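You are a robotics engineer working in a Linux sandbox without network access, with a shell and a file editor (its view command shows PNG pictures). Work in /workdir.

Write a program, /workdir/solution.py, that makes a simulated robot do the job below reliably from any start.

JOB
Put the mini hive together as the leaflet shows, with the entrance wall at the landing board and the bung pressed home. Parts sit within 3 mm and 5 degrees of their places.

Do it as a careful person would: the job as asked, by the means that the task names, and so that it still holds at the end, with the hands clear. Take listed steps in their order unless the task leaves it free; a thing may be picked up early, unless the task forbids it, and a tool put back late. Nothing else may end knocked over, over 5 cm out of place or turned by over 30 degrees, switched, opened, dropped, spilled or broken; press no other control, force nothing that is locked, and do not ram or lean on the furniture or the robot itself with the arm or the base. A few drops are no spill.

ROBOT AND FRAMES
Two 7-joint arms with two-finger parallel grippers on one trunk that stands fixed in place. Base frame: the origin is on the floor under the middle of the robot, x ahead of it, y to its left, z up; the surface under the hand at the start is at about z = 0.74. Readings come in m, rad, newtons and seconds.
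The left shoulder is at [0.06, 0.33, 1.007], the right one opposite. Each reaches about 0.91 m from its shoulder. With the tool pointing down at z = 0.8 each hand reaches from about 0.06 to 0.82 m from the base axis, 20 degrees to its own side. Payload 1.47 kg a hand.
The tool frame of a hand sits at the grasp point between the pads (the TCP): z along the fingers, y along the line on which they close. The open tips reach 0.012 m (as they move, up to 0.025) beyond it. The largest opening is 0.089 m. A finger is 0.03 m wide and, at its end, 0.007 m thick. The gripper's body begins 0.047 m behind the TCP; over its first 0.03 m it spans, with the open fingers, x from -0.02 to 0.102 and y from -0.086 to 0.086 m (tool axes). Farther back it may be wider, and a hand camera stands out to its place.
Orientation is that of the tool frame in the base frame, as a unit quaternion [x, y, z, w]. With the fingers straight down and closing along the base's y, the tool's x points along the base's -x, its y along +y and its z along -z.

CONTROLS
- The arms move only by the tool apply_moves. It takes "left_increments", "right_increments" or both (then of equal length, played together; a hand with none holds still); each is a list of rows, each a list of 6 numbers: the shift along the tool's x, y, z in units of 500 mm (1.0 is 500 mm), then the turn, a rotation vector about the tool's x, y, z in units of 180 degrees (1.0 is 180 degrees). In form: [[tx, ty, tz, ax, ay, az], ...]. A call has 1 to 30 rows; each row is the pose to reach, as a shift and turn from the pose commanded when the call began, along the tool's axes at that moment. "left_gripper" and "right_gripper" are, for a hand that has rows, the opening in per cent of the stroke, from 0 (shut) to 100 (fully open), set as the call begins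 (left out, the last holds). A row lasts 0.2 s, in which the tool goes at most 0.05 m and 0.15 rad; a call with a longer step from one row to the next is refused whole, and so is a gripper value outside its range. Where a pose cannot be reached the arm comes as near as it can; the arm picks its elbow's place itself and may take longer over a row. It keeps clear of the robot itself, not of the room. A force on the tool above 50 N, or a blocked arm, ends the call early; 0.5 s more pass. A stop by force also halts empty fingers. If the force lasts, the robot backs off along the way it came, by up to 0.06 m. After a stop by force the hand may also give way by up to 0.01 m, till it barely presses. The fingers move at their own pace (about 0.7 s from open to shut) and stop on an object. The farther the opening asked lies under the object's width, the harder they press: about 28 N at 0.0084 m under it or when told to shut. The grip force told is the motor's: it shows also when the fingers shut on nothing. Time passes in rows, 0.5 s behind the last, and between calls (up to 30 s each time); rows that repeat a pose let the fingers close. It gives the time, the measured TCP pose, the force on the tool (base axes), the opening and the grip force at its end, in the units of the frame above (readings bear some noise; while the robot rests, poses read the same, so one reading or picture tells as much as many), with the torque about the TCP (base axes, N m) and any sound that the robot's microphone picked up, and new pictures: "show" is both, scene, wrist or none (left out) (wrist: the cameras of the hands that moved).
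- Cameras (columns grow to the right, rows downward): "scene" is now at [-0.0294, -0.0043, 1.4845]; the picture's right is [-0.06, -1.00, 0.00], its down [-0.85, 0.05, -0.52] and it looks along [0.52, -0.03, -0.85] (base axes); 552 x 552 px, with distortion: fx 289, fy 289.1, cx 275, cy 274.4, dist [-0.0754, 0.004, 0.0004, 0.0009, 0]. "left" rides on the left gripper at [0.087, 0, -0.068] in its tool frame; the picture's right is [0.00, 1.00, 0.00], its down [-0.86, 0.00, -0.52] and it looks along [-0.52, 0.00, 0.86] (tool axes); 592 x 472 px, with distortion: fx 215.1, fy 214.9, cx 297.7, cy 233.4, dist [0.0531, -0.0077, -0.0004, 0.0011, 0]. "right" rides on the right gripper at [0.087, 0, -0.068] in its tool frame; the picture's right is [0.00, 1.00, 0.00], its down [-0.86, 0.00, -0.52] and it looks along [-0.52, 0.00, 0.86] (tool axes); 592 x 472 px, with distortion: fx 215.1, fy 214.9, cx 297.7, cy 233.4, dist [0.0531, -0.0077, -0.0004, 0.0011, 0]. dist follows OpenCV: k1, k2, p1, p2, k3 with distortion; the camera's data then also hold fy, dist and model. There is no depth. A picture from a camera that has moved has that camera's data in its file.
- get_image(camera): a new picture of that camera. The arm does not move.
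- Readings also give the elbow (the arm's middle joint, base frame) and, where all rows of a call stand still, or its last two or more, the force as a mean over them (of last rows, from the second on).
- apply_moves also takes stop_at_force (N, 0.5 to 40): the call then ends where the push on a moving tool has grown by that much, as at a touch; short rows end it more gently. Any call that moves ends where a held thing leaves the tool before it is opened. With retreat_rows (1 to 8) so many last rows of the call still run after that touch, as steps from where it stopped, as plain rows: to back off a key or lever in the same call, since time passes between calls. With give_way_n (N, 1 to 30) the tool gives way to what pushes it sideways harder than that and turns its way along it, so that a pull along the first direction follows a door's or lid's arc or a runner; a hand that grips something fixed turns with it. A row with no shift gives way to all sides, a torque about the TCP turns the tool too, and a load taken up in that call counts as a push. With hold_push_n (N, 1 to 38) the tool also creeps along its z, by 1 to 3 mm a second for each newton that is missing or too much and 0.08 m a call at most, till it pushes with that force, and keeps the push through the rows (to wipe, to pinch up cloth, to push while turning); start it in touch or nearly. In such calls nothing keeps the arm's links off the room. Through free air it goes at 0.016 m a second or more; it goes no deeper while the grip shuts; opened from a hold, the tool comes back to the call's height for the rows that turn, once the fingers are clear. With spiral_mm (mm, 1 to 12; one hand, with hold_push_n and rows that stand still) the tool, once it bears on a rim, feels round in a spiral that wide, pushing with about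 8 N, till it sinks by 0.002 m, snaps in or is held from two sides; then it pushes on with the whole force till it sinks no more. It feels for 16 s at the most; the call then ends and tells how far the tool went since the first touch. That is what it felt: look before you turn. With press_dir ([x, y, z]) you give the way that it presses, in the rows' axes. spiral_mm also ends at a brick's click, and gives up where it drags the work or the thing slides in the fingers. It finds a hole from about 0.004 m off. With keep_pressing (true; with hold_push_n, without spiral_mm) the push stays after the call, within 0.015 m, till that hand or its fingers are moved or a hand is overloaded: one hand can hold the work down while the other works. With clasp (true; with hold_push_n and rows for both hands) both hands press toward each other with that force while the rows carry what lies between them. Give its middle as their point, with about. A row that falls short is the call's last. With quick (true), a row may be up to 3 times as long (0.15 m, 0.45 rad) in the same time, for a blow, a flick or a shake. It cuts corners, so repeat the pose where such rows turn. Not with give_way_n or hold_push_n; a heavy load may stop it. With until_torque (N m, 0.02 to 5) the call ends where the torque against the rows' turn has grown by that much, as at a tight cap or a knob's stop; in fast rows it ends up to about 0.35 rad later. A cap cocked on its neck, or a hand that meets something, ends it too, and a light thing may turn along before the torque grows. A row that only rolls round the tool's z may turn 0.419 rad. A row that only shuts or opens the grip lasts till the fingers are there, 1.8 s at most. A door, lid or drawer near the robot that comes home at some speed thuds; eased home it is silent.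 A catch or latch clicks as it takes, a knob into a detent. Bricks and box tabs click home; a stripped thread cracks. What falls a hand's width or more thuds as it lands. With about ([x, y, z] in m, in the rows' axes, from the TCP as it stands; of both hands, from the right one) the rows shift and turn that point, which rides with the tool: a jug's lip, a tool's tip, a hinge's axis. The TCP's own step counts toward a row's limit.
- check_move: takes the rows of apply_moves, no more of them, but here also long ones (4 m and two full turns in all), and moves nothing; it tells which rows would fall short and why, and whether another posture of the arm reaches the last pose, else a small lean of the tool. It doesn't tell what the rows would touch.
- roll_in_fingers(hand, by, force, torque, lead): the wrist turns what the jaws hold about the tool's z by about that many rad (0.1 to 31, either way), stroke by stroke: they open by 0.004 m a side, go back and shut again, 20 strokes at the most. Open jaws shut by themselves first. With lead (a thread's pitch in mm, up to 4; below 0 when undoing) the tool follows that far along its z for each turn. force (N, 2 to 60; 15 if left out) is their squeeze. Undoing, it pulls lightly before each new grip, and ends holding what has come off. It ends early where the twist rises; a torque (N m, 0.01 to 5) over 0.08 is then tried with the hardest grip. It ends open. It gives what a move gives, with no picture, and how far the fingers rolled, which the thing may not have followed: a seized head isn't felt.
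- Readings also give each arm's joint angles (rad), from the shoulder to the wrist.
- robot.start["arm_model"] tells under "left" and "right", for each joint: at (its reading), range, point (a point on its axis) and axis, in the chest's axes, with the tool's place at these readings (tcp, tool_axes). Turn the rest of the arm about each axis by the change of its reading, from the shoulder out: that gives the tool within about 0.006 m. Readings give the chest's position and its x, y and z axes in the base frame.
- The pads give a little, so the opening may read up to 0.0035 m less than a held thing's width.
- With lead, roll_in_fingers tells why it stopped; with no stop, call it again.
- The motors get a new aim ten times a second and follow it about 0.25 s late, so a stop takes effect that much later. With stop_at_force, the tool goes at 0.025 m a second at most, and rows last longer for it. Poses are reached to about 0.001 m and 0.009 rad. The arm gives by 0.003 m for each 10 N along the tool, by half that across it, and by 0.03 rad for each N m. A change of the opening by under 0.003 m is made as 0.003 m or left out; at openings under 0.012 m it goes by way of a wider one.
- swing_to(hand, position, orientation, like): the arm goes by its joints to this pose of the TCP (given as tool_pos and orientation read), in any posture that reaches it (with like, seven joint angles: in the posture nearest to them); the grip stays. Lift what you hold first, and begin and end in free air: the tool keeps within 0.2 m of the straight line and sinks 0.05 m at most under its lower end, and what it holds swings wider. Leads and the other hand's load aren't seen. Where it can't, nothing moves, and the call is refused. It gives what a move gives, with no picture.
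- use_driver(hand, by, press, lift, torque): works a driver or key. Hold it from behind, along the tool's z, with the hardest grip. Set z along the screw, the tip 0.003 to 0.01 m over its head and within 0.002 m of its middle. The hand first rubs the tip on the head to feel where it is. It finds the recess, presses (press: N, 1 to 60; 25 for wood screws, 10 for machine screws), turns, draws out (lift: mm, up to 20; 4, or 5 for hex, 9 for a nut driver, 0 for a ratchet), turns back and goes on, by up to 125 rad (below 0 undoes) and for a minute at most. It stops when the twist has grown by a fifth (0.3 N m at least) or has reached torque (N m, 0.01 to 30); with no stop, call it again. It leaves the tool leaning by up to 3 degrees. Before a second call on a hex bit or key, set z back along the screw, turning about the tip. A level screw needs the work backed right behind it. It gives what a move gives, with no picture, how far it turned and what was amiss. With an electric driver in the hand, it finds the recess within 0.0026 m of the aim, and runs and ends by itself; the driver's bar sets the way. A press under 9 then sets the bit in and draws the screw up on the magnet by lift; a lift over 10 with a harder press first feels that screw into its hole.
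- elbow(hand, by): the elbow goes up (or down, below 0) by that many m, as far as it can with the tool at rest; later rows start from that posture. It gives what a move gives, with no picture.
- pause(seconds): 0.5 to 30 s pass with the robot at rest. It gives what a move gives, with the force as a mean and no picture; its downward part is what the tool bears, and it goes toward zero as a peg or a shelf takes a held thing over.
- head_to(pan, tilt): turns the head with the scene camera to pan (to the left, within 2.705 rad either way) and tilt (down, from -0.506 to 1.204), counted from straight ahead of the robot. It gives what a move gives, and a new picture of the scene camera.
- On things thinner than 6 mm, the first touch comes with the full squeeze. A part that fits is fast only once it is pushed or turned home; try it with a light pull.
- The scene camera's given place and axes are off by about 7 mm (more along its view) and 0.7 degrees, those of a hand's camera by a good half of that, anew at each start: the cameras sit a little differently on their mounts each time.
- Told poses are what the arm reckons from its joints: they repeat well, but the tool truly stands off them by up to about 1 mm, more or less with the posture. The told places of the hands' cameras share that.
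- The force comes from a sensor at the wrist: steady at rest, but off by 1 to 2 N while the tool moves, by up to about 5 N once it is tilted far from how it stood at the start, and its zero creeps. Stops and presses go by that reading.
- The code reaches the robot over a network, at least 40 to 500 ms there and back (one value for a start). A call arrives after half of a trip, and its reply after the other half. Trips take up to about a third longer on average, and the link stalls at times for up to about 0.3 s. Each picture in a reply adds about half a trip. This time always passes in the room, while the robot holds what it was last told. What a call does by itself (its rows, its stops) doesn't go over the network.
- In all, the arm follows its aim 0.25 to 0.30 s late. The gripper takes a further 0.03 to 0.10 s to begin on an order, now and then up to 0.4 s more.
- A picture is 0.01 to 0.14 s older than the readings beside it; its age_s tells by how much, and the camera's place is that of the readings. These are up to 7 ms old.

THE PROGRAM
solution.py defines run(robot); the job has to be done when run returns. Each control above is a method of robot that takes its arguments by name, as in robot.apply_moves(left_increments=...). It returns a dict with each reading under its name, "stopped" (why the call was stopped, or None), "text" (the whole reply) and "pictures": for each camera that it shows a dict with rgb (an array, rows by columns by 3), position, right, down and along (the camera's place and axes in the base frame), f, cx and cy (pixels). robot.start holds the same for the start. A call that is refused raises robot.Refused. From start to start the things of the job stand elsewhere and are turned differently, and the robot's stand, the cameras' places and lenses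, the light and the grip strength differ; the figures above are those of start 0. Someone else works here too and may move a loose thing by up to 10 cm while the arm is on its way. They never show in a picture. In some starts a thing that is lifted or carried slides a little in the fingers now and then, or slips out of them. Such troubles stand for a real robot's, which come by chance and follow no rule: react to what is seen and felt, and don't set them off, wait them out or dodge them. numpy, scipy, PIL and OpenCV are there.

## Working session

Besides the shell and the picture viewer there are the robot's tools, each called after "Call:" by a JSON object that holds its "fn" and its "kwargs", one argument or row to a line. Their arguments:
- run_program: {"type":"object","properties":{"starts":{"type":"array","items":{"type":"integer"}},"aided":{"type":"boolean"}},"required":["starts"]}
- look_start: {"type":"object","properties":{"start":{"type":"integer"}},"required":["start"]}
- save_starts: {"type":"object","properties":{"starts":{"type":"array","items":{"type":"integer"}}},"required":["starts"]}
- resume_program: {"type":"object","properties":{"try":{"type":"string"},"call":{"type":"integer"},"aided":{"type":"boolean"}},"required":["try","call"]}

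Start 0 reads:
t: 0.0
left_tool_pos: [0.3691, 0.279, 1.1155]
left_orientation: [-0.001, 1.0, 0.0, 0.0]
left_wrist_force: [0.0, 0.0, 0.0]
left_moment: [0.0, 0.0, 0.0]
left_gripper_width: 0.0888
left_grasp_force: 0.0
left_joint angles: [1.236, -0.778, -0.648, 2.082, -0.443, 1.71, -2.466]
left_elbow: [0.032, 0.507, 1.2449]
right_tool_pos: [0.389, -0.046, 1.097]
right_orientation: [0.0, 1.0, 0.0, 0.0]
right_wrist_force: [0.0, 0.0, 0.0]
right_moment: [0.0, 0.0, 0.0]
right_gripper_width: 0.0888
right_grasp_force: 0.2
right_joint angles: [0.646, -0.145, 0.061, 1.826, 0.009, 1.461, -2.436]
right_elbow: [0.0659, -0.3221, 1.305]
chest position: [-0.0001, 0.0001, 1.0071]
chest axes: [[1.0, 0.0004, 0.0], [-0.0004, 1.0, 0.0], [0.0, 0.0, 1.0]]
head pan, tilt: [-0.059, 1.019]
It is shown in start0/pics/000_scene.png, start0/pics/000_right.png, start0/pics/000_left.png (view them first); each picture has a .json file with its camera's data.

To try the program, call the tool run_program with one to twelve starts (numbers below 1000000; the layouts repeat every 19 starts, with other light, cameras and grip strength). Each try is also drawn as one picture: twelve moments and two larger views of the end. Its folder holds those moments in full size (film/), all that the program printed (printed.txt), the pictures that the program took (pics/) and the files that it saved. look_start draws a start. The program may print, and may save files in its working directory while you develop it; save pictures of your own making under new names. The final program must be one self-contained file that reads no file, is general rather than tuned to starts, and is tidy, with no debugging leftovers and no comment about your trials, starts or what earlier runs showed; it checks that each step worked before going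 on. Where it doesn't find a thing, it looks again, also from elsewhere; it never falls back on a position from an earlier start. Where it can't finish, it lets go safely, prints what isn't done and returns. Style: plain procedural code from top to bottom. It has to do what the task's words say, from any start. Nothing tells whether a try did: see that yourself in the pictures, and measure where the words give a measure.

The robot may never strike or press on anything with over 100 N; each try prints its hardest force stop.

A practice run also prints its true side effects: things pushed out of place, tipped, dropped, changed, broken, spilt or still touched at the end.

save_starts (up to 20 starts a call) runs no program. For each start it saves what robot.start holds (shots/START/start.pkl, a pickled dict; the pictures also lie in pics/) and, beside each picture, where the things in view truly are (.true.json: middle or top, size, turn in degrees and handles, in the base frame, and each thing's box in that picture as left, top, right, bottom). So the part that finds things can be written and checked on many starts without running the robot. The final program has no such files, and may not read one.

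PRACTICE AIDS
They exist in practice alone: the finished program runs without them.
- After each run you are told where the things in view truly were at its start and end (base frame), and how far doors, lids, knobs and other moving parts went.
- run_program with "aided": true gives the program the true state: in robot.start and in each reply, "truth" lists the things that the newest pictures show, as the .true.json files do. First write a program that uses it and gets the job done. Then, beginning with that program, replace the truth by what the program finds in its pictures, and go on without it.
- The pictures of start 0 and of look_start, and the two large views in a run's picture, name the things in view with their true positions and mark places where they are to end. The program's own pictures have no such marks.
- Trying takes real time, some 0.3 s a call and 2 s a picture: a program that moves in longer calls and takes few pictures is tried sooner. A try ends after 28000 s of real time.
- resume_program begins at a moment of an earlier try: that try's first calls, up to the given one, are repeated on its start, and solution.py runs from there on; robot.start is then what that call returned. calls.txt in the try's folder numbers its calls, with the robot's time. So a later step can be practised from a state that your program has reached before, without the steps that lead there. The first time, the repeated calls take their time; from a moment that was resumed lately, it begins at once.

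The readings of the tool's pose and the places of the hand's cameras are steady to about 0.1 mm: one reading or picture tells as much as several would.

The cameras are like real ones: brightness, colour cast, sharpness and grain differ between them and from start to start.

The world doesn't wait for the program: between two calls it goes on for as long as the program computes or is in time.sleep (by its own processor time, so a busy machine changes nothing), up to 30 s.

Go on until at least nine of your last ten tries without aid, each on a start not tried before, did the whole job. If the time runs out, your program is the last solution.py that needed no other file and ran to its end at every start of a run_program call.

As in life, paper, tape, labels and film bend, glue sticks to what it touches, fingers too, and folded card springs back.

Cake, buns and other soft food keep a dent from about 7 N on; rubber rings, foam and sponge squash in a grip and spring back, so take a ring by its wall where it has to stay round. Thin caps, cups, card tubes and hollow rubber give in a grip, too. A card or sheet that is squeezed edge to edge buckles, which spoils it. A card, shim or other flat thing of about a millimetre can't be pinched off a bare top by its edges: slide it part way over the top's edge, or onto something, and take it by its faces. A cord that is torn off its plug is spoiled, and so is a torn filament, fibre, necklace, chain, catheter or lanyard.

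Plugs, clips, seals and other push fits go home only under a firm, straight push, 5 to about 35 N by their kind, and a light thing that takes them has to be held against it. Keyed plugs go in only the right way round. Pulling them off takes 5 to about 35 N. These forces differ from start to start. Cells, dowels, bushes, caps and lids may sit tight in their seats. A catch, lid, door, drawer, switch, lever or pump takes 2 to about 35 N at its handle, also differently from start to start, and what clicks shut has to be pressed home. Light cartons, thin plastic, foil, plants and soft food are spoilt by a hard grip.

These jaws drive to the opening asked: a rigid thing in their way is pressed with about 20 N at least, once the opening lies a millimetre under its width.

```bash
cd /workdir; ls -laR . | head -50; cat start0/pics/*.json; nproc; free -g; python3 -c "import numpy, scipy, cv2; print(numpy.__version__, scipy.__version__, cv2.__version__)"
```

```text
.:
total 16
drwxr-xr-x  4 agent agent 4096 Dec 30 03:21 .
drwxr-xr-x 22 root  root  4096 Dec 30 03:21 ..
drwxr-xr-x  2 agent agent 4096 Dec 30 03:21 pics
drwxr-xr-x  3 agent agent 4096 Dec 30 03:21 start0

./pics:
total 8
drwxr-xr-x 2 agent agent 4096 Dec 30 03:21 .
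drwxr-xr-x 4 agent agent 4096 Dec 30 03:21 ..

./start0:
total 12
drwxr-xr-x 3 agent agent 4096 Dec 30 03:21 .
drwxr-xr-x 4 agent agent 4096 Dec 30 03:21 ..
drwxr-xr-x 2 agent agent 4096 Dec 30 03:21 pics

./start0/pics:
total 1316
drwxr-xr-x 2 agent agent   4096 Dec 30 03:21 .
drwxr-xr-x 3 agent agent   4096 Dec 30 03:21 ..
-rw-r--r-- 1 agent agent    273 Jan  1  1970 000_left.json
-rw-r--r-- 1 agent agent 426574 Jan  1  1970 000_left.png
-rw-r--r-- 1 agent agent    273 Jan  1  1970 000_right.json
-rw-r--r-- 1 agent agent 414345 Jan  1  1970 000_right.png
-rw-r--r-- 1 agent agent    276 Jan  1  1970 000_scene.json
-rw-r--r-- 1 agent agent 477274 Jan  1  1970 000_scene.png
{"position": [0.282, 0.2793, 1.1829], "right": [-0.0003, 1.0, 0.0001], "down": [0.8555, 0.0002, 0.5178], "along": [0.5178, 0.0001, -0.8555], "f": 215.1, "cx": 297.7, "cy": 233.4, "fy": 214.9, "dist": [0.0531, -0.0077, -0.0004, 0.0011, 0], "model": "radial", "age_s": 0.022}{"position": [0.3023, -0.045, 1.1654], "right": [0.0007, 1.0, -0.0], "down": [0.8559, -0.0005, 0.5172], "along": [0.5172, -0.0003, -0.8559], "f": 215.1, "cx": 297.7, "cy": 233.4, "fy": 214.9, "dist": [0.0531, -0.0077, -0.0004, 0.0011, 0], "model": "radial", "age_s": 0.042}{"position": [-0.0294, -0.0043, 1.4845], "right": [-0.0587, -0.9983, 0.0], "down": [-0.8503, 0.05, -0.5238], "along": [0.5229, -0.0307, -0.8518], "f": 289.0, "cx": 275.0, "cy": 274.4, "fy": 289.1, "dist": [-0.0754, 0.004, 0.0004, 0.0009, 0], "model": "radial", "age_s": 0.032}2
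               total        used        free      shared  buff/cache   available
Mem:               3           0           3           0           0           3
Swap:              0           0           0
2.3.5 1.16.1 4.12.0
```

View /workdir/start0/pics/000_scene.png

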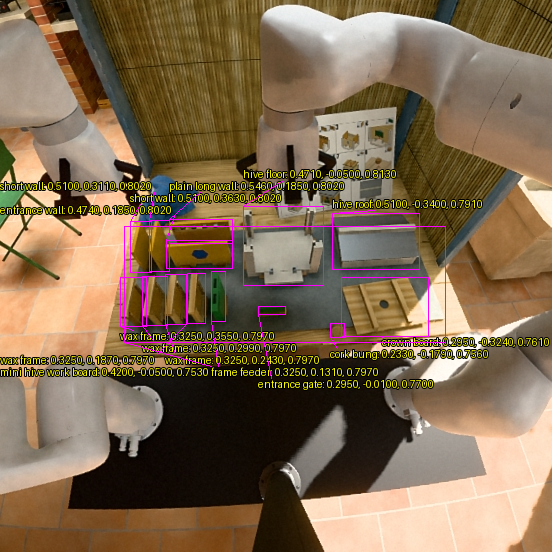

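View /workdir/start0/pics/000_right.png

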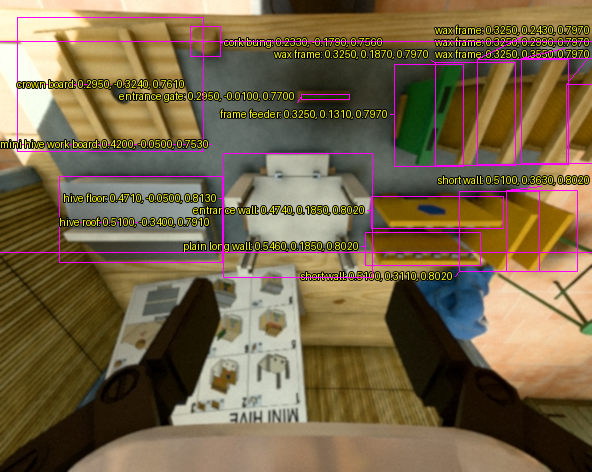

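View /workdir/start0/pics/000_left.png

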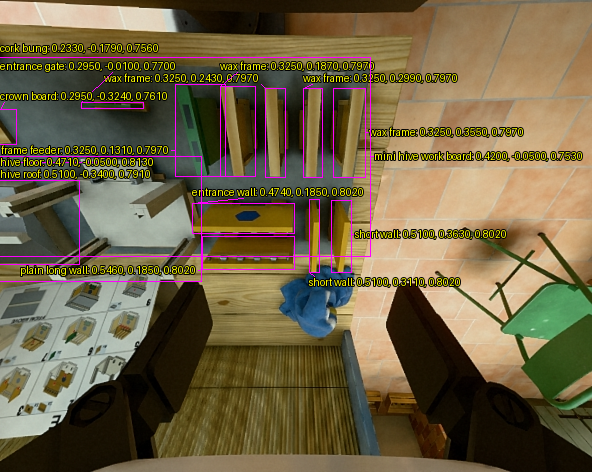

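Call:
{"fn": "save_starts", "kwargs": {
  "starts": [0,1,2,3,4,5,6,7,8,9,10,11,12,13,14,15,16,17,18]
}}

```text
shots/0: start.pkl, pics/000_scene.true.json, pics/000_right.true.json, pics/000_left.true.json
shots/1: start.pkl, pics/000_scene.true.json, pics/000_right.true.json, pics/000_left.true.json
shots/2: start.pkl, pics/000_scene.true.json, pics/000_right.true.json, pics/000_left.true.json
shots/3: start.pkl, pics/000_scene.true.json, pics/000_right.true.json, pics/000_left.true.json
shots/4: start.pkl, pics/000_scene.true.json, pics/000_right.true.json, pics/000_left.true.json
shots/5: start.pkl, pics/000_scene.true.json, pics/000_right.true.json, pics/000_left.true.json
shots/6: start.pkl, pics/000_scene.true.json, pics/000_right.true.json, pics/000_left.true.json
shots/7: start.pkl, pics/000_scene.true.json, pics/000_right.true.json, pics/000_left.true.json
shots/8: start.pkl, pics/000_scene.true.json, pics/000_right.true.json, pics/000_left.true.json
shots/9: start.pkl, pics/000_scene.true.json, pics/000_right.true.json, pics/000_left.true.json
shots/10: start.pkl, pics/000_scene.true.json, pics/000_right.true.json, pics/000_left.true.json
shots/11: start.pkl, pics/000_scene.true.json, pics/000_right.true.json, pics/000_left.true.json
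shots/12: start.pkl, pics/000_scene.true.json, pics/000_right.true.json, pics/000_left.true.json
shots/13: start.pkl, pics/000_scene.true.json, pics/000_right.true.json, pics/000_left.true.json
shots/14: start.pkl, pics/000_scene.true.json, pics/000_right.true.json, pics/000_left.true.json
shots/15: start.pkl, pics/000_scene.true.json, pics/000_right.true.json, pics/000_left.true.json
shots/16: start.pkl, pics/000_scene.true.json, pics/000_right.true.json, pics/000_left.true.json
shots/17: start.pkl, pics/000_scene.true.json, pics/000_right.true.json, pics/000_left.true.json
shots/18: start.pkl, pics/000_scene.true.json, pics/000_right.true.json, pics/000_left.true.json
```

```bash
cd /workdir; ls shots/0 shots/0/pics; cat shots/0/pics/000_scene.true.json; python3 -c "
import pickle
s=pickle.load(open('shots/0/start.pkl','rb'))
for k,v in s.items():
    if k=='pictures':
        for c,p in v.items(): print(c,{a:(b if a!='rgb' else b.shape) for a,b in p.items()})
    else: print(k,':',v)
"
```

```text
shots/0:
pics
start.pkl

shots/0/pics:
000_left.json
000_left.png
000_left.true.json
000_right.json
000_right.png
000_right.true.json
000_scene.json
000_scene.png
000_scene.true.json
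{"time_s": 0.0, "things": [{"name": "entrance wall", "centre": [0.474, 0.185, 0.802], "size": [0.171, 0.018, 0.105], "yaw": -90.0, "tilt": 0, "foot_top_z": [0.75, 0.855], "box": [166, 240, 232, 268]}, {"name": "short wall", "centre": [0.51, 0.363, 0.802], "size": [0.01, 0.111, 0.105], "yaw": -90.0, "tilt": 0, "foot_top_z": [0.75, 0.855], "box": [130, 221, 151, 272]}, {"name": "plain long wall", "centre": [0.546, 0.185, 0.802], "size": [0.171, 0.018, 0.105], "yaw": 90.0, "tilt": 0, "foot_top_z": [0.75, 0.855], "box": [169, 219, 232, 243]}, {"name": "short wall", "centre": [0.51, 0.311, 0.802], "size": [0.01, 0.111, 0.105], "yaw": -90.0, "tilt": 0, "foot_top_z": [0.75, 0.855], "box": [149, 220, 169, 271]}, {"name": "wax frame", "centre": [0.325, 0.355, 0.797], "size": [0.02, 0.112, 0.094], "yaw": -90.0, "tilt": 0, "foot_top_z": [0.75, 0.844], "box": [120, 277, 146, 326]}, {"name": "wax frame", "centre": [0.325, 0.299, 0.797], "size": [0.02, 0.112, 0.094], "yaw": -90.0, "tilt": 0, "foot_top_z": [0.75, 0.844], "box": [142, 276, 167, 325]}, {"name": "wax frame", "centre": [0.325, 0.243, 0.797], "size": [0.02, 0.112, 0.094], "yaw": -90.0, "tilt": 0, "foot_top_z": [0.75, 0.844], "box": [165, 274, 186, 324]}, {"name": "wax frame", "centre": [0.325, 0.187, 0.797], "size": [0.02, 0.112, 0.094], "yaw": -90.0, "tilt": 0, "foot_top_z": [0.75, 0.844], "box": [187, 273, 205, 323]}, {"name": "frame feeder", "centre": [0.325, 0.131, 0.797], "size": [0.022, 0.112, 0.094], "yaw": -90.0, "tilt": 0, "foot_top_z": [0.75, 0.844], "box": [211, 271, 225, 321]}, {"name": "entrance gate", "centre": [0.295, -0.01, 0.77], "size": [0.07, 0.004, 0.04], "yaw": -90.0, "tilt": 0, "foot_top_z": [0.75, 0.79], "box": [258, 306, 285, 314]}, {"name": "crown board", "centre": [0.295, -0.324, 0.761], "size": [0.204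, 0.144, 0.022], "yaw": 95.0, "tilt": 0, "foot_top_z": [0.75, 0.772], "box": [341, 277, 428, 336]}, {"name": "hive roof", "centre": [0.51, -0.34, 0.791], "size": [0.236, 0.17, 0.082], "yaw": -90.0, "tilt": 0, "foot_top_z": [0.75, 0.832], "box": [332, 213, 419, 269]}, {"name": "cork bung", "centre": [0.233, -0.179, 0.756], "size": [0.036, 0.036, 0.019], "yaw": 111.0, "tilt": 55, "foot_top_z": [0.73, 0.782], "box": [330, 323, 344, 337]}, {"name": "hive floor", "centre": [0.471, -0.05, 0.813], "size": [0.208, 0.186, 0.127], "yaw": -90.0, "tilt": 0, "foot_top_z": [0.75, 0.877], "box": [243, 206, 323, 285]}, {"name": "mini hive work board", "centre": [0.42, -0.05, 0.753], "size": [0.88, 0.36, 0.026], "yaw": -90.0, "tilt": 0, "foot_top_z": [0.74, 0.766], "box": [124, 226, 445, 342]}]}stopped : None
text : t: 0.0
left_tool_pos: [0.3691, 0.279, 1.1155]
left_orientation: [-0.001, 1.0, 0.0, 0.0]
left_wrist_force: [0.0, 0.0, 0.0]
left_moment: [0.0, 0.0, 0.0]
left_gripper_width: 0.0888
left_grasp_force: 0.0
left_joint angles: [1.236, -0.778, -0.648, 2.082, -0.443, 1.71, -2.466]
left_elbow: [0.032, 0.507, 1.2449]
right_tool_pos: [0.389, -0.046, 1.097]
right_orientation: [0.0, 1.0, 0.0, 0.0]
right_wrist_force: [0.0, 0.0, 0.0]
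right_moment: [0.0, 0.0, 0.0]
right_gripper_width: 0.0888
right_grasp_force: 0.2
right_joint angles: [0.646, -0.145, 0.061, 1.826, 0.009, 1.461, -2.436]
right_elbow: [0.0659, -0.3221, 1.305]
chest position: [-0.0001, 0.0001, 1.0071]
chest axes: [[1.0, 0.0004, 0.0], [-0.0004, 1.0, 0.0], [0.0, 0.0, 1.0]]
head pan, tilt: [-0.059, 1.019]
t : 0.0
left_tool_pos : [0.3691, 0.279, 1.1155]
left_orientation : [-0.001, 1.0, 0.0, 0.0]
left_wrist_force : [0.0, 0.0, 0.0]
left_moment : [0.0, 0.0, 0.0]
left_gripper_width : 0.0888
left_grasp_force : 0.0
left_joint angles : [1.236, -0.778, -0.648, 2.082, -0.443, 1.71, -2.466]
left_elbow : [0.032, 0.507, 1.2449]
right_tool_pos : [0.389, -0.046, 1.097]
right_orientation : [0.0, 1.0, 0.0, 0.0]
right_wrist_force : [0.0, 0.0, 0.0]
right_moment : [0.0, 0.0, 0.0]
right_gripper_width : 0.0888
right_grasp_force : 0.2
right_joint angles : [0.646, -0.145, 0.061, 1.826, 0.009, 1.461, -2.436]
right_elbow : [0.0659, -0.3221, 1.305]
chest position : [-0.0001, 0.0001, 1.0071]
chest axes : [[1.0, 0.0004, 0.0], [-0.0004, 1.0, 0.0], [0.0, 0.0, 1.0]]
head pan, tilt : [-0.059, 1.019]
scene {'position': array([-0.0294, -0.0043,  1.4845]), 'right': array([-0.0587, -0.9983,  0.    ]), 'down': array([-0.8503,  0.05  , -0.5238]), 'along': array([ 0.5229, -0.0307, -0.8518]), 'f': 289.0, 'cx': 275.0, 'cy': 274.4, 'fy': 289.1, 'dist': array([-0.0754,  0.004 ,  0.0004,  0.0009,  0.    ]), 'model': 'radial', 'age_s': 0.032, 'rgb': (552, 552, 3)}
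right {'position': array([ 0.3023, -0.045 ,  1.1654]), 'right': array([ 7.e-04,  1.e+00, -0.e+00]), 'down': array([ 8.559e-01, -5.000e-04,  5.172e-01]), 'along': array([ 5.172e-01, -3.000e-04, -8.559e-01]), 'f': 215.1, 'cx': 297.7, 'cy': 233.4, 'fy': 214.9, 'dist': array([ 0.0531, -0.0077, -0.0004,  0.0011,  0.    ]), 'model': 'radial', 'age_s': 0.042, 'rgb': (472, 592, 3)}
left {'position': array([0.282 , 0.2793, 1.1829]), 'right': array([-3.e-04,  1.e+00,  1.e-04]), 'down': array([8.555e-01, 2.000e-04, 5.178e-01]), 'along': array([ 5.178e-01,  1.000e-04, -8.555e-01]), 'f': 215.1, 'cx': 297.7, 'cy': 233.4, 'fy': 214.9, 'dist': array([ 0.0531, -0.0077, -0.0004,  0.0011,  0.    ]), 'model': 'radial', 'age_s': 0.022, 'rgb': (472, 592, 3)}
arm_model : {'left': {'at': [1.23622, -0.77842, -0.64787, 2.082, -0.44279, 1.7106, -2.46528], 'range': [[-3.05433, 3.05433], [-2.02458, 2.05949], [-3.05433, 3.05433], [-0.05236, 3.15905], [-3.05433, 3.05433], [-1.65806, 3.10669], [-3.05433, 3.05433]], 'point': [[0.06, 0.33, 0.0], [0.06, 0.33, 0.0], [-0.0076, 0.5243, 0.2086], [0.0322, 0.5066, 0.238], [0.3099, 0.3265, 0.3553], [0.3099, 0.3265, 0.3553], [0.3692, 0.279, 0.2583]], 'axis': [[0.0, 0.0, -1.0], [0.9445, 0.3284, 0.0], [0.2306, -0.6632, -0.712], [0.612, 0.6677, -0.4238], [-0.7726, 0.6193, -0.14], [0.6254, 0.7803, 0.0004], [-0.0007, 0.0, 1.0]], 'slides': [False, False, False, False, False, False, False], 'tcp': [0.3694, 0.279, 0.1085], 'tool_axes': [[-1.0, -0.0007, -0.0007], [-0.0007, 1.0, 0.0], [0.0007, 0.0, -1.0]]}, 'right': {'at': [0.64577, -0.14539, 0.06021, 1.82596, 0.00873, 1.46084, -2.43735], 'range': [[-3.05433, 3.05433], [-2.02458, 2.05949], [-3.05433, 3.05433], [-0.05236, 3.15905], [-3.05433, 3.05433], [-1.65806, 3.10669], [-3.05433, 3.05433]], 'point': [[0.06, -0.33, 0.0],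 [0.06, -0.33, 0.0], [0.0261, -0.3556, 0.2899], [0.0656, -0.3218, 0.2975], [0.331, -0.0953, 0.337], [0.331, -0.0953, 0.337], [0.389, -0.0461, 0.24]], 'axis': [[0.0, 0.0, 1.0], [-0.6018, 0.7987, 0.0], [-0.1158, -0.0872, 0.9894], [-0.6483, 0.7613, -0.0087], [0.7574, 0.6437, -0.1097], [-0.6476, 0.762, -0.0001], [0.0001, 0.0, -1.0]], 'slides': [False, False, False, False, False, False, False], 'tcp': [0.389, -0.0461, 0.0902], 'tool_axes': [[-1.0, -0.0001, -0.0001], [-0.0001, 1.0, 0.0], [0.0001, 0.0, -1.0]]}}
```

```bash
cd /workdir; python3 -c "
import json,pickle
for s in range(19):
    T={}
    st=pickle.load(open(f'shots/{s}/start.pkl','rb'))
    print('---',s,st['left_tool_pos'],st['right_tool_pos'],st['left_orientation'],st['head pan, tilt'],st['chest position'])
    t=json.load(open(f'shots/{s}/pics/000_scene.true.json'))['things']
    for x in t:
        if s<4 or x['name'] in ('hive floor','mini hive work board','cork bung','crown board','entrance wall'): print('  ',x['name'],x['centre'],x['size'],x['yaw'],x['tilt'])
"
python3 -c "
from PIL import Image
ims=[Image.open(f'/workdir/shots/{s}/pics/000_scene.png').crop((60,80,500,400)) for s in range(19)]
W=Image.new('RGB',(440*4,320*5))
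for i,im in enumerate(ims): W.paste(im,((i%4)*440,(i//4)*320))
W.save('/tmp/all.png')
"
```

```text
--- 0 [0.3691, 0.279, 1.1155] [0.389, -0.046, 1.097] [-0.001, 1.0, 0.0, 0.0] [-0.059, 1.019] [-0.0001, 0.0001, 1.0071]
   entrance wall [0.474, 0.185, 0.802] [0.171, 0.018, 0.105] -90.0 0
   short wall [0.51, 0.363, 0.802] [0.01, 0.111, 0.105] -90.0 0
   plain long wall [0.546, 0.185, 0.802] [0.171, 0.018, 0.105] 90.0 0
   short wall [0.51, 0.311, 0.802] [0.01, 0.111, 0.105] -90.0 0
   wax frame [0.325, 0.355, 0.797] [0.02, 0.112, 0.094] -90.0 0
   wax frame [0.325, 0.299, 0.797] [0.02, 0.112, 0.094] -90.0 0
   wax frame [0.325, 0.243, 0.797] [0.02, 0.112, 0.094] -90.0 0
   wax frame [0.325, 0.187, 0.797] [0.02, 0.112, 0.094] -90.0 0
   frame feeder [0.325, 0.131, 0.797] [0.022, 0.112, 0.094] -90.0 0
   entrance gate [0.295, -0.01, 0.77] [0.07, 0.004, 0.04] -90.0 0
   crown board [0.295, -0.324, 0.761] [0.204, 0.144, 0.022] 95.0 0
   hive roof [0.51, -0.34, 0.791] [0.236, 0.17, 0.082] -90.0 0
   cork bung [0.233, -0.179, 0.756] [0.036, 0.036, 0.019] 111.0 55
   hive floor [0.471, -0.05, 0.813] [0.208, 0.186, 0.127] -90.0 0
   mini hive work board [0.42, -0.05, 0.753] [0.88, 0.36, 0.026] -90.0 0
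--- 1 [0.3747, 0.115, 1.1055] [0.3853, -0.2559, 1.1028] [-0.001, 1.0, 0.0, 0.0] [-0.325, 0.972] [-0.0, -0.0, 1.0068]
   entrance wall [0.474, 0.035, 0.802] [0.171, 0.018, 0.105] -90.0 0
   short wall [0.51, 0.213, 0.802] [0.01, 0.111, 0.105] -90.0 0
   plain long wall [0.546, 0.035, 0.802] [0.171, 0.018, 0.105] 90.0 0
   short wall [0.51, 0.161, 0.802] [0.01, 0.111, 0.105] -90.0 0
   wax frame [0.325, 0.205, 0.797] [0.02, 0.112, 0.094] -90.0 0
   wax frame [0.325, 0.149, 0.797] [0.02, 0.112, 0.094] -90.0 0
   wax frame [0.325, 0.093, 0.797] [0.02, 0.112, 0.094] -90.0 0
   wax frame [0.325, 0.037, 0.797] [0.02, 0.112, 0.094] -90.0 0
   frame feeder [0.325, -0.019, 0.797] [0.022, 0.112, 0.094] -90.0 0
   entrance gate [0.295, -0.16, 0.77] [0.07, 0.004, 0.04] -90.0 0
   crown board [0.323, -0.49, 0.761] [0.204, 0.144, 0.022] -90.0 0
   hive roof [0.51, -0.49, 0.791] [0.236, 0.17, 0.082] -90.0 0
   cork bung [0.269, -0.287, 0.759] [0.036, 0.036, 0.019] 142.0 0
   hive floor [0.471, -0.2, 0.813] [0.208, 0.186, 0.127] -90.0 0
   mini hive work board [0.42, -0.2, 0.753] [0.88, 0.36, 0.026] -90.0 0
--- 2 [0.396, 0.24, 1.0579] [0.4869, -0.084, 1.1093] [0.0, 1.0, -0.001, 0.001] [-0.058, 0.951] [0.0, -0.0, 1.0069]
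   entrance wall [0.524, 0.185, 0.802] [0.171, 0.018, 0.105] -90.0 0
   short wall [0.56, 0.363, 0.802] [0.01, 0.111, 0.105] -90.0 0
   plain long wall [0.596, 0.185, 0.802] [0.171, 0.018, 0.105] 90.0 0
   short wall [0.56, 0.311, 0.802] [0.01, 0.111, 0.105] -90.0 0
   wax frame [0.375, 0.355, 0.797] [0.02, 0.112, 0.094] -90.0 0
   wax frame [0.375, 0.299, 0.797] [0.02, 0.112, 0.094] -90.0 0
   wax frame [0.375, 0.243, 0.797] [0.02, 0.112, 0.094] -90.0 0
   wax frame [0.375, 0.187, 0.797] [0.02, 0.112, 0.094] -90.0 0
   frame feeder [0.375, 0.131, 0.797] [0.022, 0.112, 0.094] -90.0 0
   entrance gate [0.345, -0.01, 0.77] [0.07, 0.004, 0.04] -90.0 0
   crown board [0.373, -0.34, 0.761] [0.204, 0.144, 0.022] -90.0 0
   hive roof [0.56, -0.34, 0.791] [0.236, 0.17, 0.082] -90.0 0
   cork bung [0.307, -0.168, 0.759] [0.036, 0.036, 0.019] -53.0 0
   hive floor [0.521, -0.05, 0.813] [0.208, 0.186, 0.127] -90.0 0
   mini hive work board [0.47, -0.05, 0.753] [0.88, 0.36, 0.026] -90.0 0
--- 3 [0.4569, 0.072, 1.0184] [0.3815, -0.2606, 1.1147] [0.003, 1.0, 0.002, 0.001] [-0.319, 1.031] [-0.0001, -0.0001, 1.0071]
   entrance wall [0.474, 0.035, 0.802] [0.171, 0.018, 0.105] -90.0 0
   short wall [0.51, 0.213, 0.802] [0.01, 0.111, 0.105] -90.0 0
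   plain long wall [0.546, 0.035, 0.802] [0.171, 0.018, 0.105] 90.0 0
   short wall [0.51, 0.161, 0.802] [0.01, 0.111, 0.105] -90.0 0
   wax frame [0.325, 0.205, 0.797] [0.02, 0.112, 0.094] -90.0 0
   wax frame [0.325, 0.149, 0.797] [0.02, 0.112, 0.094] -90.0 0
   wax frame [0.325, 0.093, 0.797] [0.02, 0.112, 0.094] -90.0 0
   wax frame [0.325, 0.037, 0.797] [0.02, 0.112, 0.094] -90.0 0
   frame feeder [0.325, -0.019, 0.797] [0.022, 0.112, 0.094] -90.0 0
   entrance gate [0.295, -0.16, 0.77] [0.07, 0.004, 0.04] -90.0 0
   crown board [0.323, -0.49, 0.761] [0.204, 0.144, 0.022] -90.0 0
   hive roof [0.51, -0.49, 0.791] [0.236, 0.17, 0.082] -90.0 0
   cork bung [0.331, -0.301, 0.759] [0.036, 0.036, 0.019] -108.0 0
   hive floor [0.471, -0.2, 0.813] [0.208, 0.186, 0.127] -90.0 0
   mini hive work board [0.42, -0.2, 0.753] [0.88, 0.36, 0.026] -90.0 0Traceback (most recent call last):
  File "<string>", line 9, in <module>
    if s<4 or x['name'] in ('hive floor','mini hive work board','cork bung','crown board','entrance wall'): print('  ',x['name'],x['centre'],x['size'],x['yaw'],x['tilt'])
                                                                                                                                             ~^^^^^^^^
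KeyError: 'size'
```

View /tmp/all.png

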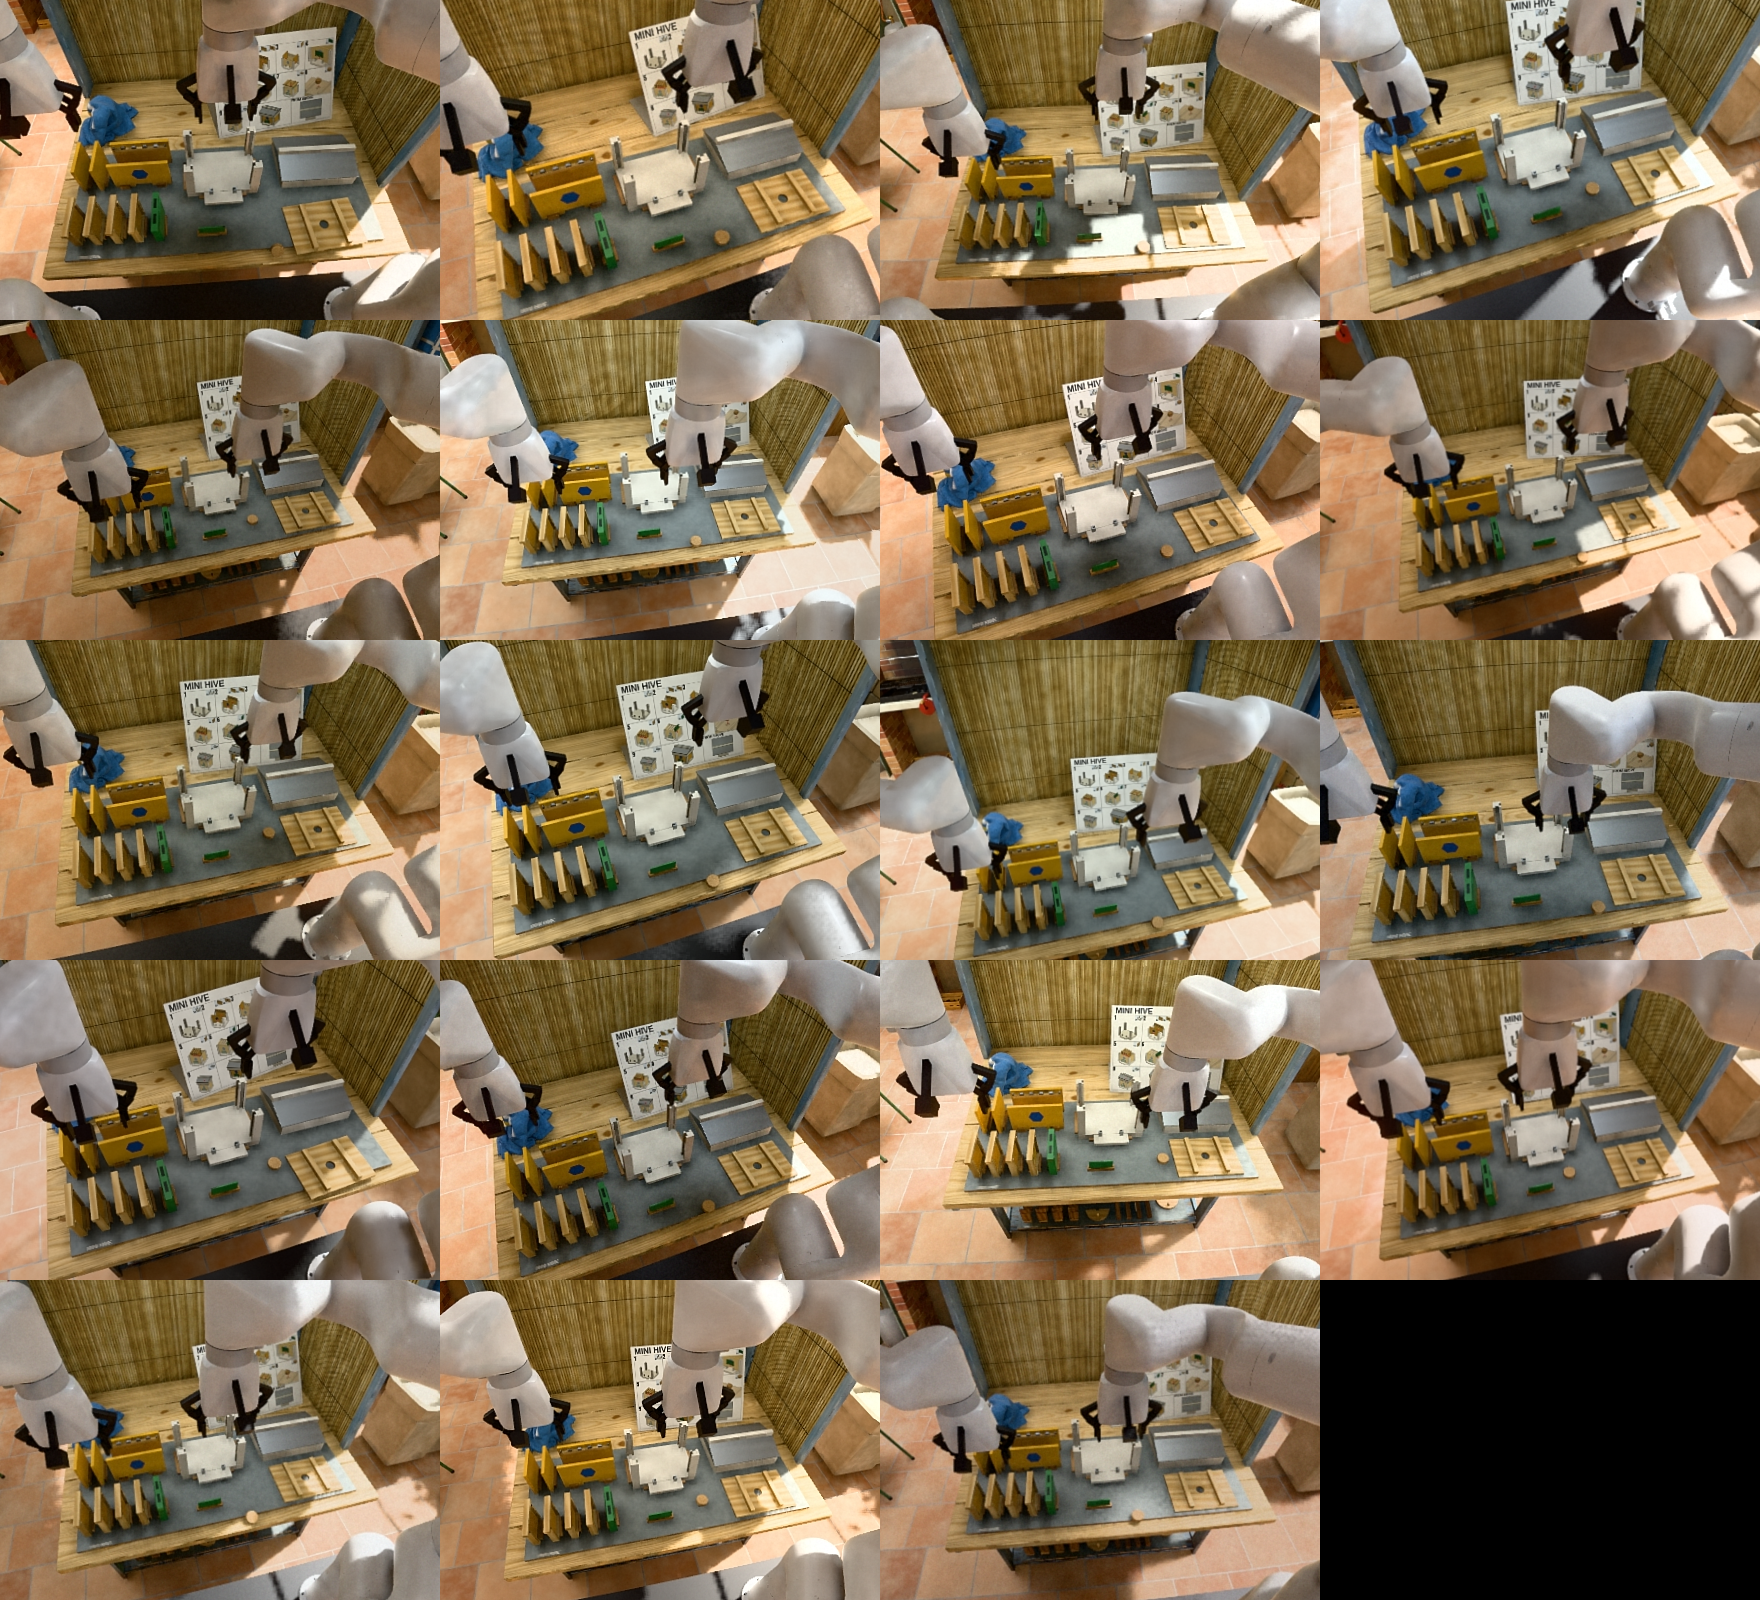

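```bash
cd /workdir; python3 -c "
import json,pickle,numpy as np
for s in range(19):
    st=pickle.load(open(f'shots/{s}/start.pkl','rb'))
    t=[]
    for c in ('scene','left','right'):
        for x in json.load(open(f'shots/{s}/pics/000_{c}.true.json'))['things']:
            x.pop('box',None)
            if x not in t: t.append(x)
    b=[x for x in t if x['name']=='mini hive work board'][0]
    print('---',s,'board',b['centre'],b['yaw'],st['left_tool_pos'],st['right_tool_pos'],st['head pan, tilt'],st['chest position'], st['pictures']['scene']['f'], st['pictures']['left']['f'], len(t))
    o=np.array(b['centre']);o[2]=0
    print('   ', '; '.join('%s %s %s %s'%(x['name'][:9],np.round(np.array(x['centre'])-o,3).tolist(),x.get('yaw'),x.get('tilt')) if 'size' in x else str(x) for x in t if 'size' not in x or x['name'] in ('hive floor','cork bung','crown board','hive roof','entrance gate','entrance wall')))
"

```

```text
--- 0 board [0.42, -0.05, 0.753] -90.0 [0.3691, 0.279, 1.1155] [0.389, -0.046, 1.097] [-0.059, 1.019] [-0.0001, 0.0001, 1.0071] 289.0 215.1 15
    entrance  [0.054, 0.235, 0.802] -90.0 0; entrance  [-0.125, 0.04, 0.77] -90.0 0; crown boa [-0.125, -0.274, 0.761] 95.0 0; hive roof [0.09, -0.29, 0.791] -90.0 0; cork bung [-0.187, -0.129, 0.756] 111.0 55; hive floo [0.051, 0.0, 0.813] -90.0 0
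--- 1 board [0.42, -0.2, 0.753] -90.0 [0.3747, 0.115, 1.1055] [0.3853, -0.2559, 1.1028] [-0.325, 0.972] [-0.0, -0.0, 1.0068] 331.9 215.1 15
    entrance  [0.054, 0.235, 0.802] -90.0 0; entrance  [-0.125, 0.04, 0.77] -90.0 0; crown boa [-0.097, -0.29, 0.761] -90.0 0; hive roof [0.09, -0.29, 0.791] -90.0 0; cork bung [-0.151, -0.087, 0.759] 142.0 0; hive floo [0.051, 0.0, 0.813] -90.0 0
--- 2 board [0.47, -0.05, 0.753] -90.0 [0.396, 0.24, 1.0579] [0.4869, -0.084, 1.1093] [-0.058, 0.951] [0.0, -0.0, 1.0069] 267.1 215.1 15
    entrance  [0.054, 0.235, 0.802] -90.0 0; entrance  [-0.125, 0.04, 0.77] -90.0 0; crown boa [-0.097, -0.29, 0.761] -90.0 0; hive roof [0.09, -0.29, 0.791] -90.0 0; cork bung [-0.163, -0.118, 0.759] -53.0 0; hive floo [0.051, 0.0, 0.813] -90.0 0
--- 3 board [0.42, -0.2, 0.753] -90.0 [0.4569, 0.072, 1.0184] [0.3815, -0.2606, 1.1147] [-0.319, 1.031] [-0.0001, -0.0001, 1.0071] 315.4 215.1 16
    entrance  [0.054, 0.235, 0.802] -90.0 0; entrance  [-0.125, 0.04, 0.77] -90.0 0; crown boa [-0.097, -0.29, 0.761] -90.0 0; hive roof [0.09, -0.29, 0.791] -90.0 0; cork bung [-0.089, -0.101, 0.759] -108.0 0; hive floo [0.051, 0.0, 0.813] -90.0 0; {'name': 'little blue t-shirt', 'centre': [0.736, 0.183, 0.775], 'corners': [[0.638, 0.261, 0.745], [0.721, 0.082, 0.745], [0.853, 0.168, 0.742], [0.732, 0.283, 0.743]], 'top_z': 0.858, 'own_corners': [[0.661, 0.185, 0.742], [0.727, 0.19, 0.741], [0.789, 0.092, 0.741], [0.678, 0.265, 0.741]], 'lies_open': 0.21, 'neck': [0.826, 0.16, 0.742]}
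--- 4 board [0.57, -0.15, 0.753] -90.0 [0.373, 0.1192, 1.0676] [0.4194, -0.1958, 1.0615] [-0.211, 0.913] [0.0002, -0.0002, 1.007] 269.8 215.1 15
    entrance  [0.054, 0.235, 0.802] -90.0 0; entrance  [-0.125, 0.04, 0.77] -90.0 0; crown boa [-0.097, -0.29, 0.761] -90.0 0; hive roof [0.09, -0.29, 0.791] -90.0 0; cork bung [-0.095, -0.096, 0.759] -152.0 0; hive floo [0.051, 0.0, 0.813] -90.0 0
--- 5 board [0.57, -0.1, 0.753] -90.0 [0.4215, 0.1918, 1.0427] [0.3674, -0.1349, 1.0948] [-0.159, 0.923] [0.0, -0.0, 1.0069] 270.9 215.1 15
    entrance  [0.054, 0.235, 0.802] -90.0 0; entrance  [-0.125, 0.04, 0.77] -90.0 0; crown boa [-0.097, -0.29, 0.761] -90.0 0; hive roof [0.09, -0.29, 0.791] -90.0 0; cork bung [-0.171, -0.101, 0.759] -39.0 0; hive floo [0.051, 0.0, 0.813] -90.0 0
--- 6 board [0.42, -0.2, 0.753] -90.0 [0.4414, 0.1391, 1.0615] [0.4072, -0.2201, 1.0753] [-0.311, 0.941] [0.0001, 0.0001, 1.007] 296.0 215.1 16
    entrance  [0.054, 0.235, 0.802] -90.0 0; entrance  [-0.125, 0.04, 0.77] -90.0 0; crown boa [-0.086, -0.325, 0.761] 90.0 0; hive roof [0.09, -0.29, 0.791] -90.0 0; cork bung [-0.132, -0.143, 0.759] 55.0 0; hive floo [0.051, 0.0, 0.813] -90.0 0; {'name': 'little blue t-shirt', 'centre': [0.736, 0.183, 0.775], 'corners': [[0.638, 0.261, 0.745], [0.721, 0.082, 0.745], [0.853, 0.168, 0.742], [0.732, 0.283, 0.743]], 'top_z': 0.858, 'own_corners': [[0.661, 0.185, 0.742], [0.727, 0.19, 0.741], [0.789, 0.092, 0.741], [0.678, 0.265, 0.741]], 'lies_open': 0.21, 'neck': [0.826, 0.16, 0.742]}
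--- 7 board [0.52, -0.2, 0.753] -90.0 [0.4515, 0.1006, 1.0419] [0.4199, -0.2668, 1.1156] [-0.26, 0.918] [-0.0001, 0.0001, 1.007] 266.9 215.1 15
    entrance  [0.054, 0.235, 0.802] -90.0 0; entrance  [-0.125, 0.04, 0.77] -90.0 0; crown boa [-0.097, -0.29, 0.761] -90.0 0; hive roof [0.09, -0.29, 0.791] -90.0 0; cork bung [-0.198, -0.064, 0.749] -20.0 0; hive floo [0.051, 0.0, 0.813] -90.0 0
--- 8 board [0.47, -0.15, 0.753] -90.0 [0.4242, 0.1846, 1.0811] [0.4392, -0.243, 1.0392] [-0.239, 0.983] [0.0001, 0.0001, 1.0071] 287.4 215.1 16
    entrance  [0.054, 0.235, 0.802] -90.0 0; entrance  [-0.125, 0.04, 0.77] -90.0 0; crown boa [-0.097, -0.29, 0.761] -90.0 0; hive roof [0.09, -0.29, 0.791] -90.0 0; cork bung [-0.08, -0.133, 0.759] -47.0 0; hive floo [0.051, 0.0, 0.813] -90.0 0
--- 9 board [0.47, -0.2, 0.753] -90.0 [0.454, 0.0905, 1.0372] [0.4195, -0.297, 1.1155] [-0.316, 0.956] [0.0001, -0.0001, 1.0068] 307.6 215.1 16
    entrance  [0.054, 0.235, 0.802] -90.0 0; entrance  [-0.125, 0.04, 0.77] -90.0 0; crown boa [-0.097, -0.29, 0.761] -90.0 0; hive roof [0.09, -0.29, 0.791] -90.0 0; cork bung [-0.194, -0.077, 0.751] -173.0 7; hive floo [0.051, 0.0, 0.813] -90.0 0; {'name': 'little blue t-shirt', 'centre': [0.786, 0.183, 0.775], 'corners': [[0.688, 0.261, 0.745], [0.771, 0.082, 0.745], [0.903, 0.168, 0.742], [0.782, 0.283, 0.743]], 'top_z': 0.858, 'own_corners': [[0.711, 0.185, 0.742], [0.777, 0.19, 0.741], [0.839, 0.092, 0.741], [0.728, 0.266, 0.741]], 'lies_open': 0.21, 'neck': [0.876, 0.16, 0.742]}
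--- 10 board [0.57, -0.2, 0.753] -90.0 [0.4364, 0.1542, 1.0275] [0.3815, -0.2613, 1.115] [-0.223, 0.728] [0.0001, -0.0001, 1.0071] 279.1 215.1 15
    entrance  [0.054, 0.235, 0.802] -90.0 0; entrance  [-0.125, 0.04, 0.77] -90.0 0; crown boa [-0.097, -0.29, 0.761] -90.0 0; hive roof [0.09, -0.29, 0.791] -90.0 0; cork bung [-0.193, -0.104, 0.754] -169.0 28; hive floo [0.051, 0.0, 0.813] -90.0 0
--- 11 board [0.52, -0.1, 0.753] -90.0 [0.3986, 0.2354, 1.0925] [0.4387, -0.146, 1.0073] [-0.148, 0.859] [0.0001, -0.0001, 1.0069] 315.7 215.1 15
    entrance  [0.054, 0.235, 0.802] -90.0 0; entrance  [-0.125, 0.04, 0.77] -90.0 0; crown boa [-0.097, -0.29, 0.761] -90.0 0; hive roof [0.09, -0.29, 0.791] -90.0 0; cork bung [-0.171, -0.141, 0.759] -46.0 0; hive floo [0.051, 0.0, 0.813] -90.0 0
--- 12 board [0.47, -0.2, 0.753] -90.0 [0.3853, 0.0711, 1.0623] [0.3838, -0.2589, 1.115] [-0.305, 0.96] [0.0, -0.0, 1.0071] 324.9 215.1 15
    entrance  [0.054, 0.235, 0.802] -90.0 0; entrance  [-0.125, 0.04, 0.77] -90.0 0; crown boa [-0.135, -0.262, 0.761] 94.0 0; hive roof [0.09, -0.29, 0.791] -90.0 0; cork bung [-0.087, -0.115, 0.759] 144.0 0; hive floo [0.051, 0.0, 0.813] -90.0 0
--- 13 board [0.42, -0.2, 0.753] -90.0 [0.4462, 0.124, 1.0596] [0.384, -0.2583, 1.076] [-0.342, 0.932] [-0.0001, 0.0002, 1.007] 290.3 215.1 16
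    entrance  [0.054, 0.235, 0.802] -90.0 0; entrance  [-0.125, 0.04, 0.77] -90.0 0; crown boa [-0.097, -0.29, 0.761] -90.0 0; hive roof [0.09, -0.29, 0.791] -90.0 0; cork bung [-0.17, -0.083, 0.759] 81.0 0; hive floo [0.051, 0.0, 0.813] -90.0 0; {'name': 'little blue t-shirt', 'centre': [0.736, 0.183, 0.775], 'corners': [[0.638, 0.261, 0.745], [0.721, 0.082, 0.745], [0.853, 0.168, 0.742], [0.732, 0.283, 0.743]], 'top_z': 0.858, 'own_corners': [[0.661, 0.185, 0.742], [0.727, 0.19, 0.741], [0.789, 0.092, 0.741], [0.678, 0.265, 0.741]], 'lies_open': 0.21, 'neck': [0.826, 0.16, 0.742]}
--- 14 board [0.62, -0.1, 0.753] -90.0 [0.4061, 0.2219, 1.1034] [0.422, -0.1903, 1.0305] [-0.058, 0.915] [-0.0, -0.0001, 1.007] 296.8 215.1 15
    entrance  [0.054, 0.235, 0.802] -90.0 0; entrance  [-0.125, 0.04, 0.77] -90.0 0; crown boa [-0.097, -0.29, 0.761] -90.0 0; hive roof [0.09, -0.29, 0.791] -90.0 0; cork bung [-0.105, -0.151, 0.759] 162.0 0; hive floo [0.051, 0.0, 0.813] -90.0 0
--- 15 board [0.47, -0.15, 0.753] -90.0 [0.368, 0.1343, 1.0943] [0.3729, -0.1201, 1.0904] [-0.229, 0.965] [-0.0001, -0.0001, 1.0071] 281.2 215.1 15
    entrance  [0.054, 0.235, 0.802] -90.0 0; entrance  [-0.125, 0.04, 0.77] -90.0 0; crown boa [-0.097, -0.29, 0.761] -90.0 0; hive roof [0.09, -0.29, 0.791] -90.0 0; cork bung [-0.089, -0.057, 0.759] -155.0 0; hive floo [0.051, 0.0, 0.813] -90.0 0
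--- 16 board [0.52, -0.15, 0.753] -90.0 [0.3657, 0.1398, 1.1085] [0.3644, -0.1436, 1.1103] [-0.234, 0.942] [-0.0, 0.0, 1.0071] 278.6 215.1 15
    entrance  [0.054, 0.235, 0.802] -90.0 0; entrance  [-0.125, 0.04, 0.77] -90.0 0; crown boa [-0.097, -0.29, 0.761] -90.0 0; hive roof [0.09, -0.29, 0.791] -90.0 0; cork bung [-0.191, -0.073, 0.754] 38.0 36; hive floo [0.051, 0.0, 0.813] -90.0 0
--- 17 board [0.47, -0.15, 0.753] -90.0 [0.4375, 0.1503, 1.0699] [0.3586, -0.1561, 1.114] [-0.19, 0.953] [0.0, 0.0, 1.007] 274.0 215.1 15
    entrance  [0.054, 0.235, 0.802] -90.0 0; entrance  [-0.125, 0.04, 0.77] -90.0 0; crown boa [-0.097, -0.29, 0.761] -90.0 0; hive roof [0.09, -0.29, 0.791] -90.0 0; cork bung [-0.094, -0.1, 0.759] 149.0 0; hive floo [0.051, 0.0, 0.813] -90.0 0
--- 18 board [0.57, -0.1, 0.753] -90.0 [0.4188, 0.1976, 1.0349] [0.4499, -0.1081, 1.0506] [-0.099, 0.885] [0.0001, -0.0002, 1.007] 285.3 215.1 15
    entrance  [0.054, 0.235, 0.802] -90.0 0; entrance  [-0.125, 0.04, 0.77] -90.0 0; crown boa [-0.097, -0.29, 0.761] -90.0 0; hive roof [0.09, -0.29, 0.791] -90.0 0; cork bung [-0.174, -0.072, 0.759] -172.0 0; hive floo [0.051, 0.0, 0.813] -90.0 0
```

Call:
{"fn": "look_start", "kwargs": {
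  "start": 1
}}

```text
t: 0.0
left_tool_pos: [0.3747, 0.115, 1.1055]
left_orientation: [-0.001, 1.0, 0.0, 0.0]
left_wrist_force: [0.0, 0.0, 0.0]
left_moment: [0.0, 0.0, 0.0]
left_gripper_width: 0.0888
left_grasp_force: 0.0
left_joint angles: [1.052, -0.347, -0.365, 1.967, -0.122, 1.501, -2.423]
left_elbow: [0.05, 0.3862, 1.2991]
right_tool_pos: [0.3853, -0.2559, 1.1028]
right_orientation: [-0.001, 1.0, 0.001, 0.001]
right_wrist_force: [0.0, 0.0, 0.0]
right_moment: [0.0, 0.0, 0.0]
right_gripper_width: 0.0888
right_grasp_force: 0.1
right_joint angles: [1.316, -0.733, -0.705, 2.08, -0.45, 1.651, -2.431]
right_elbow: [0.0509, -0.499, 1.252]
chest position: [-0.0, -0.0, 1.0068]
chest axes: [[1.0, 0.0004, 0.0], [-0.0004, 1.0, 0.0], [0.0, 0.0, 1.0]]
head pan, tilt: [-0.325, 0.972]
pictures: runs/002_start1/pics/000_scene.png, runs/002_start1/pics/000_right.png, runs/002_start1/pics/000_left.png
```

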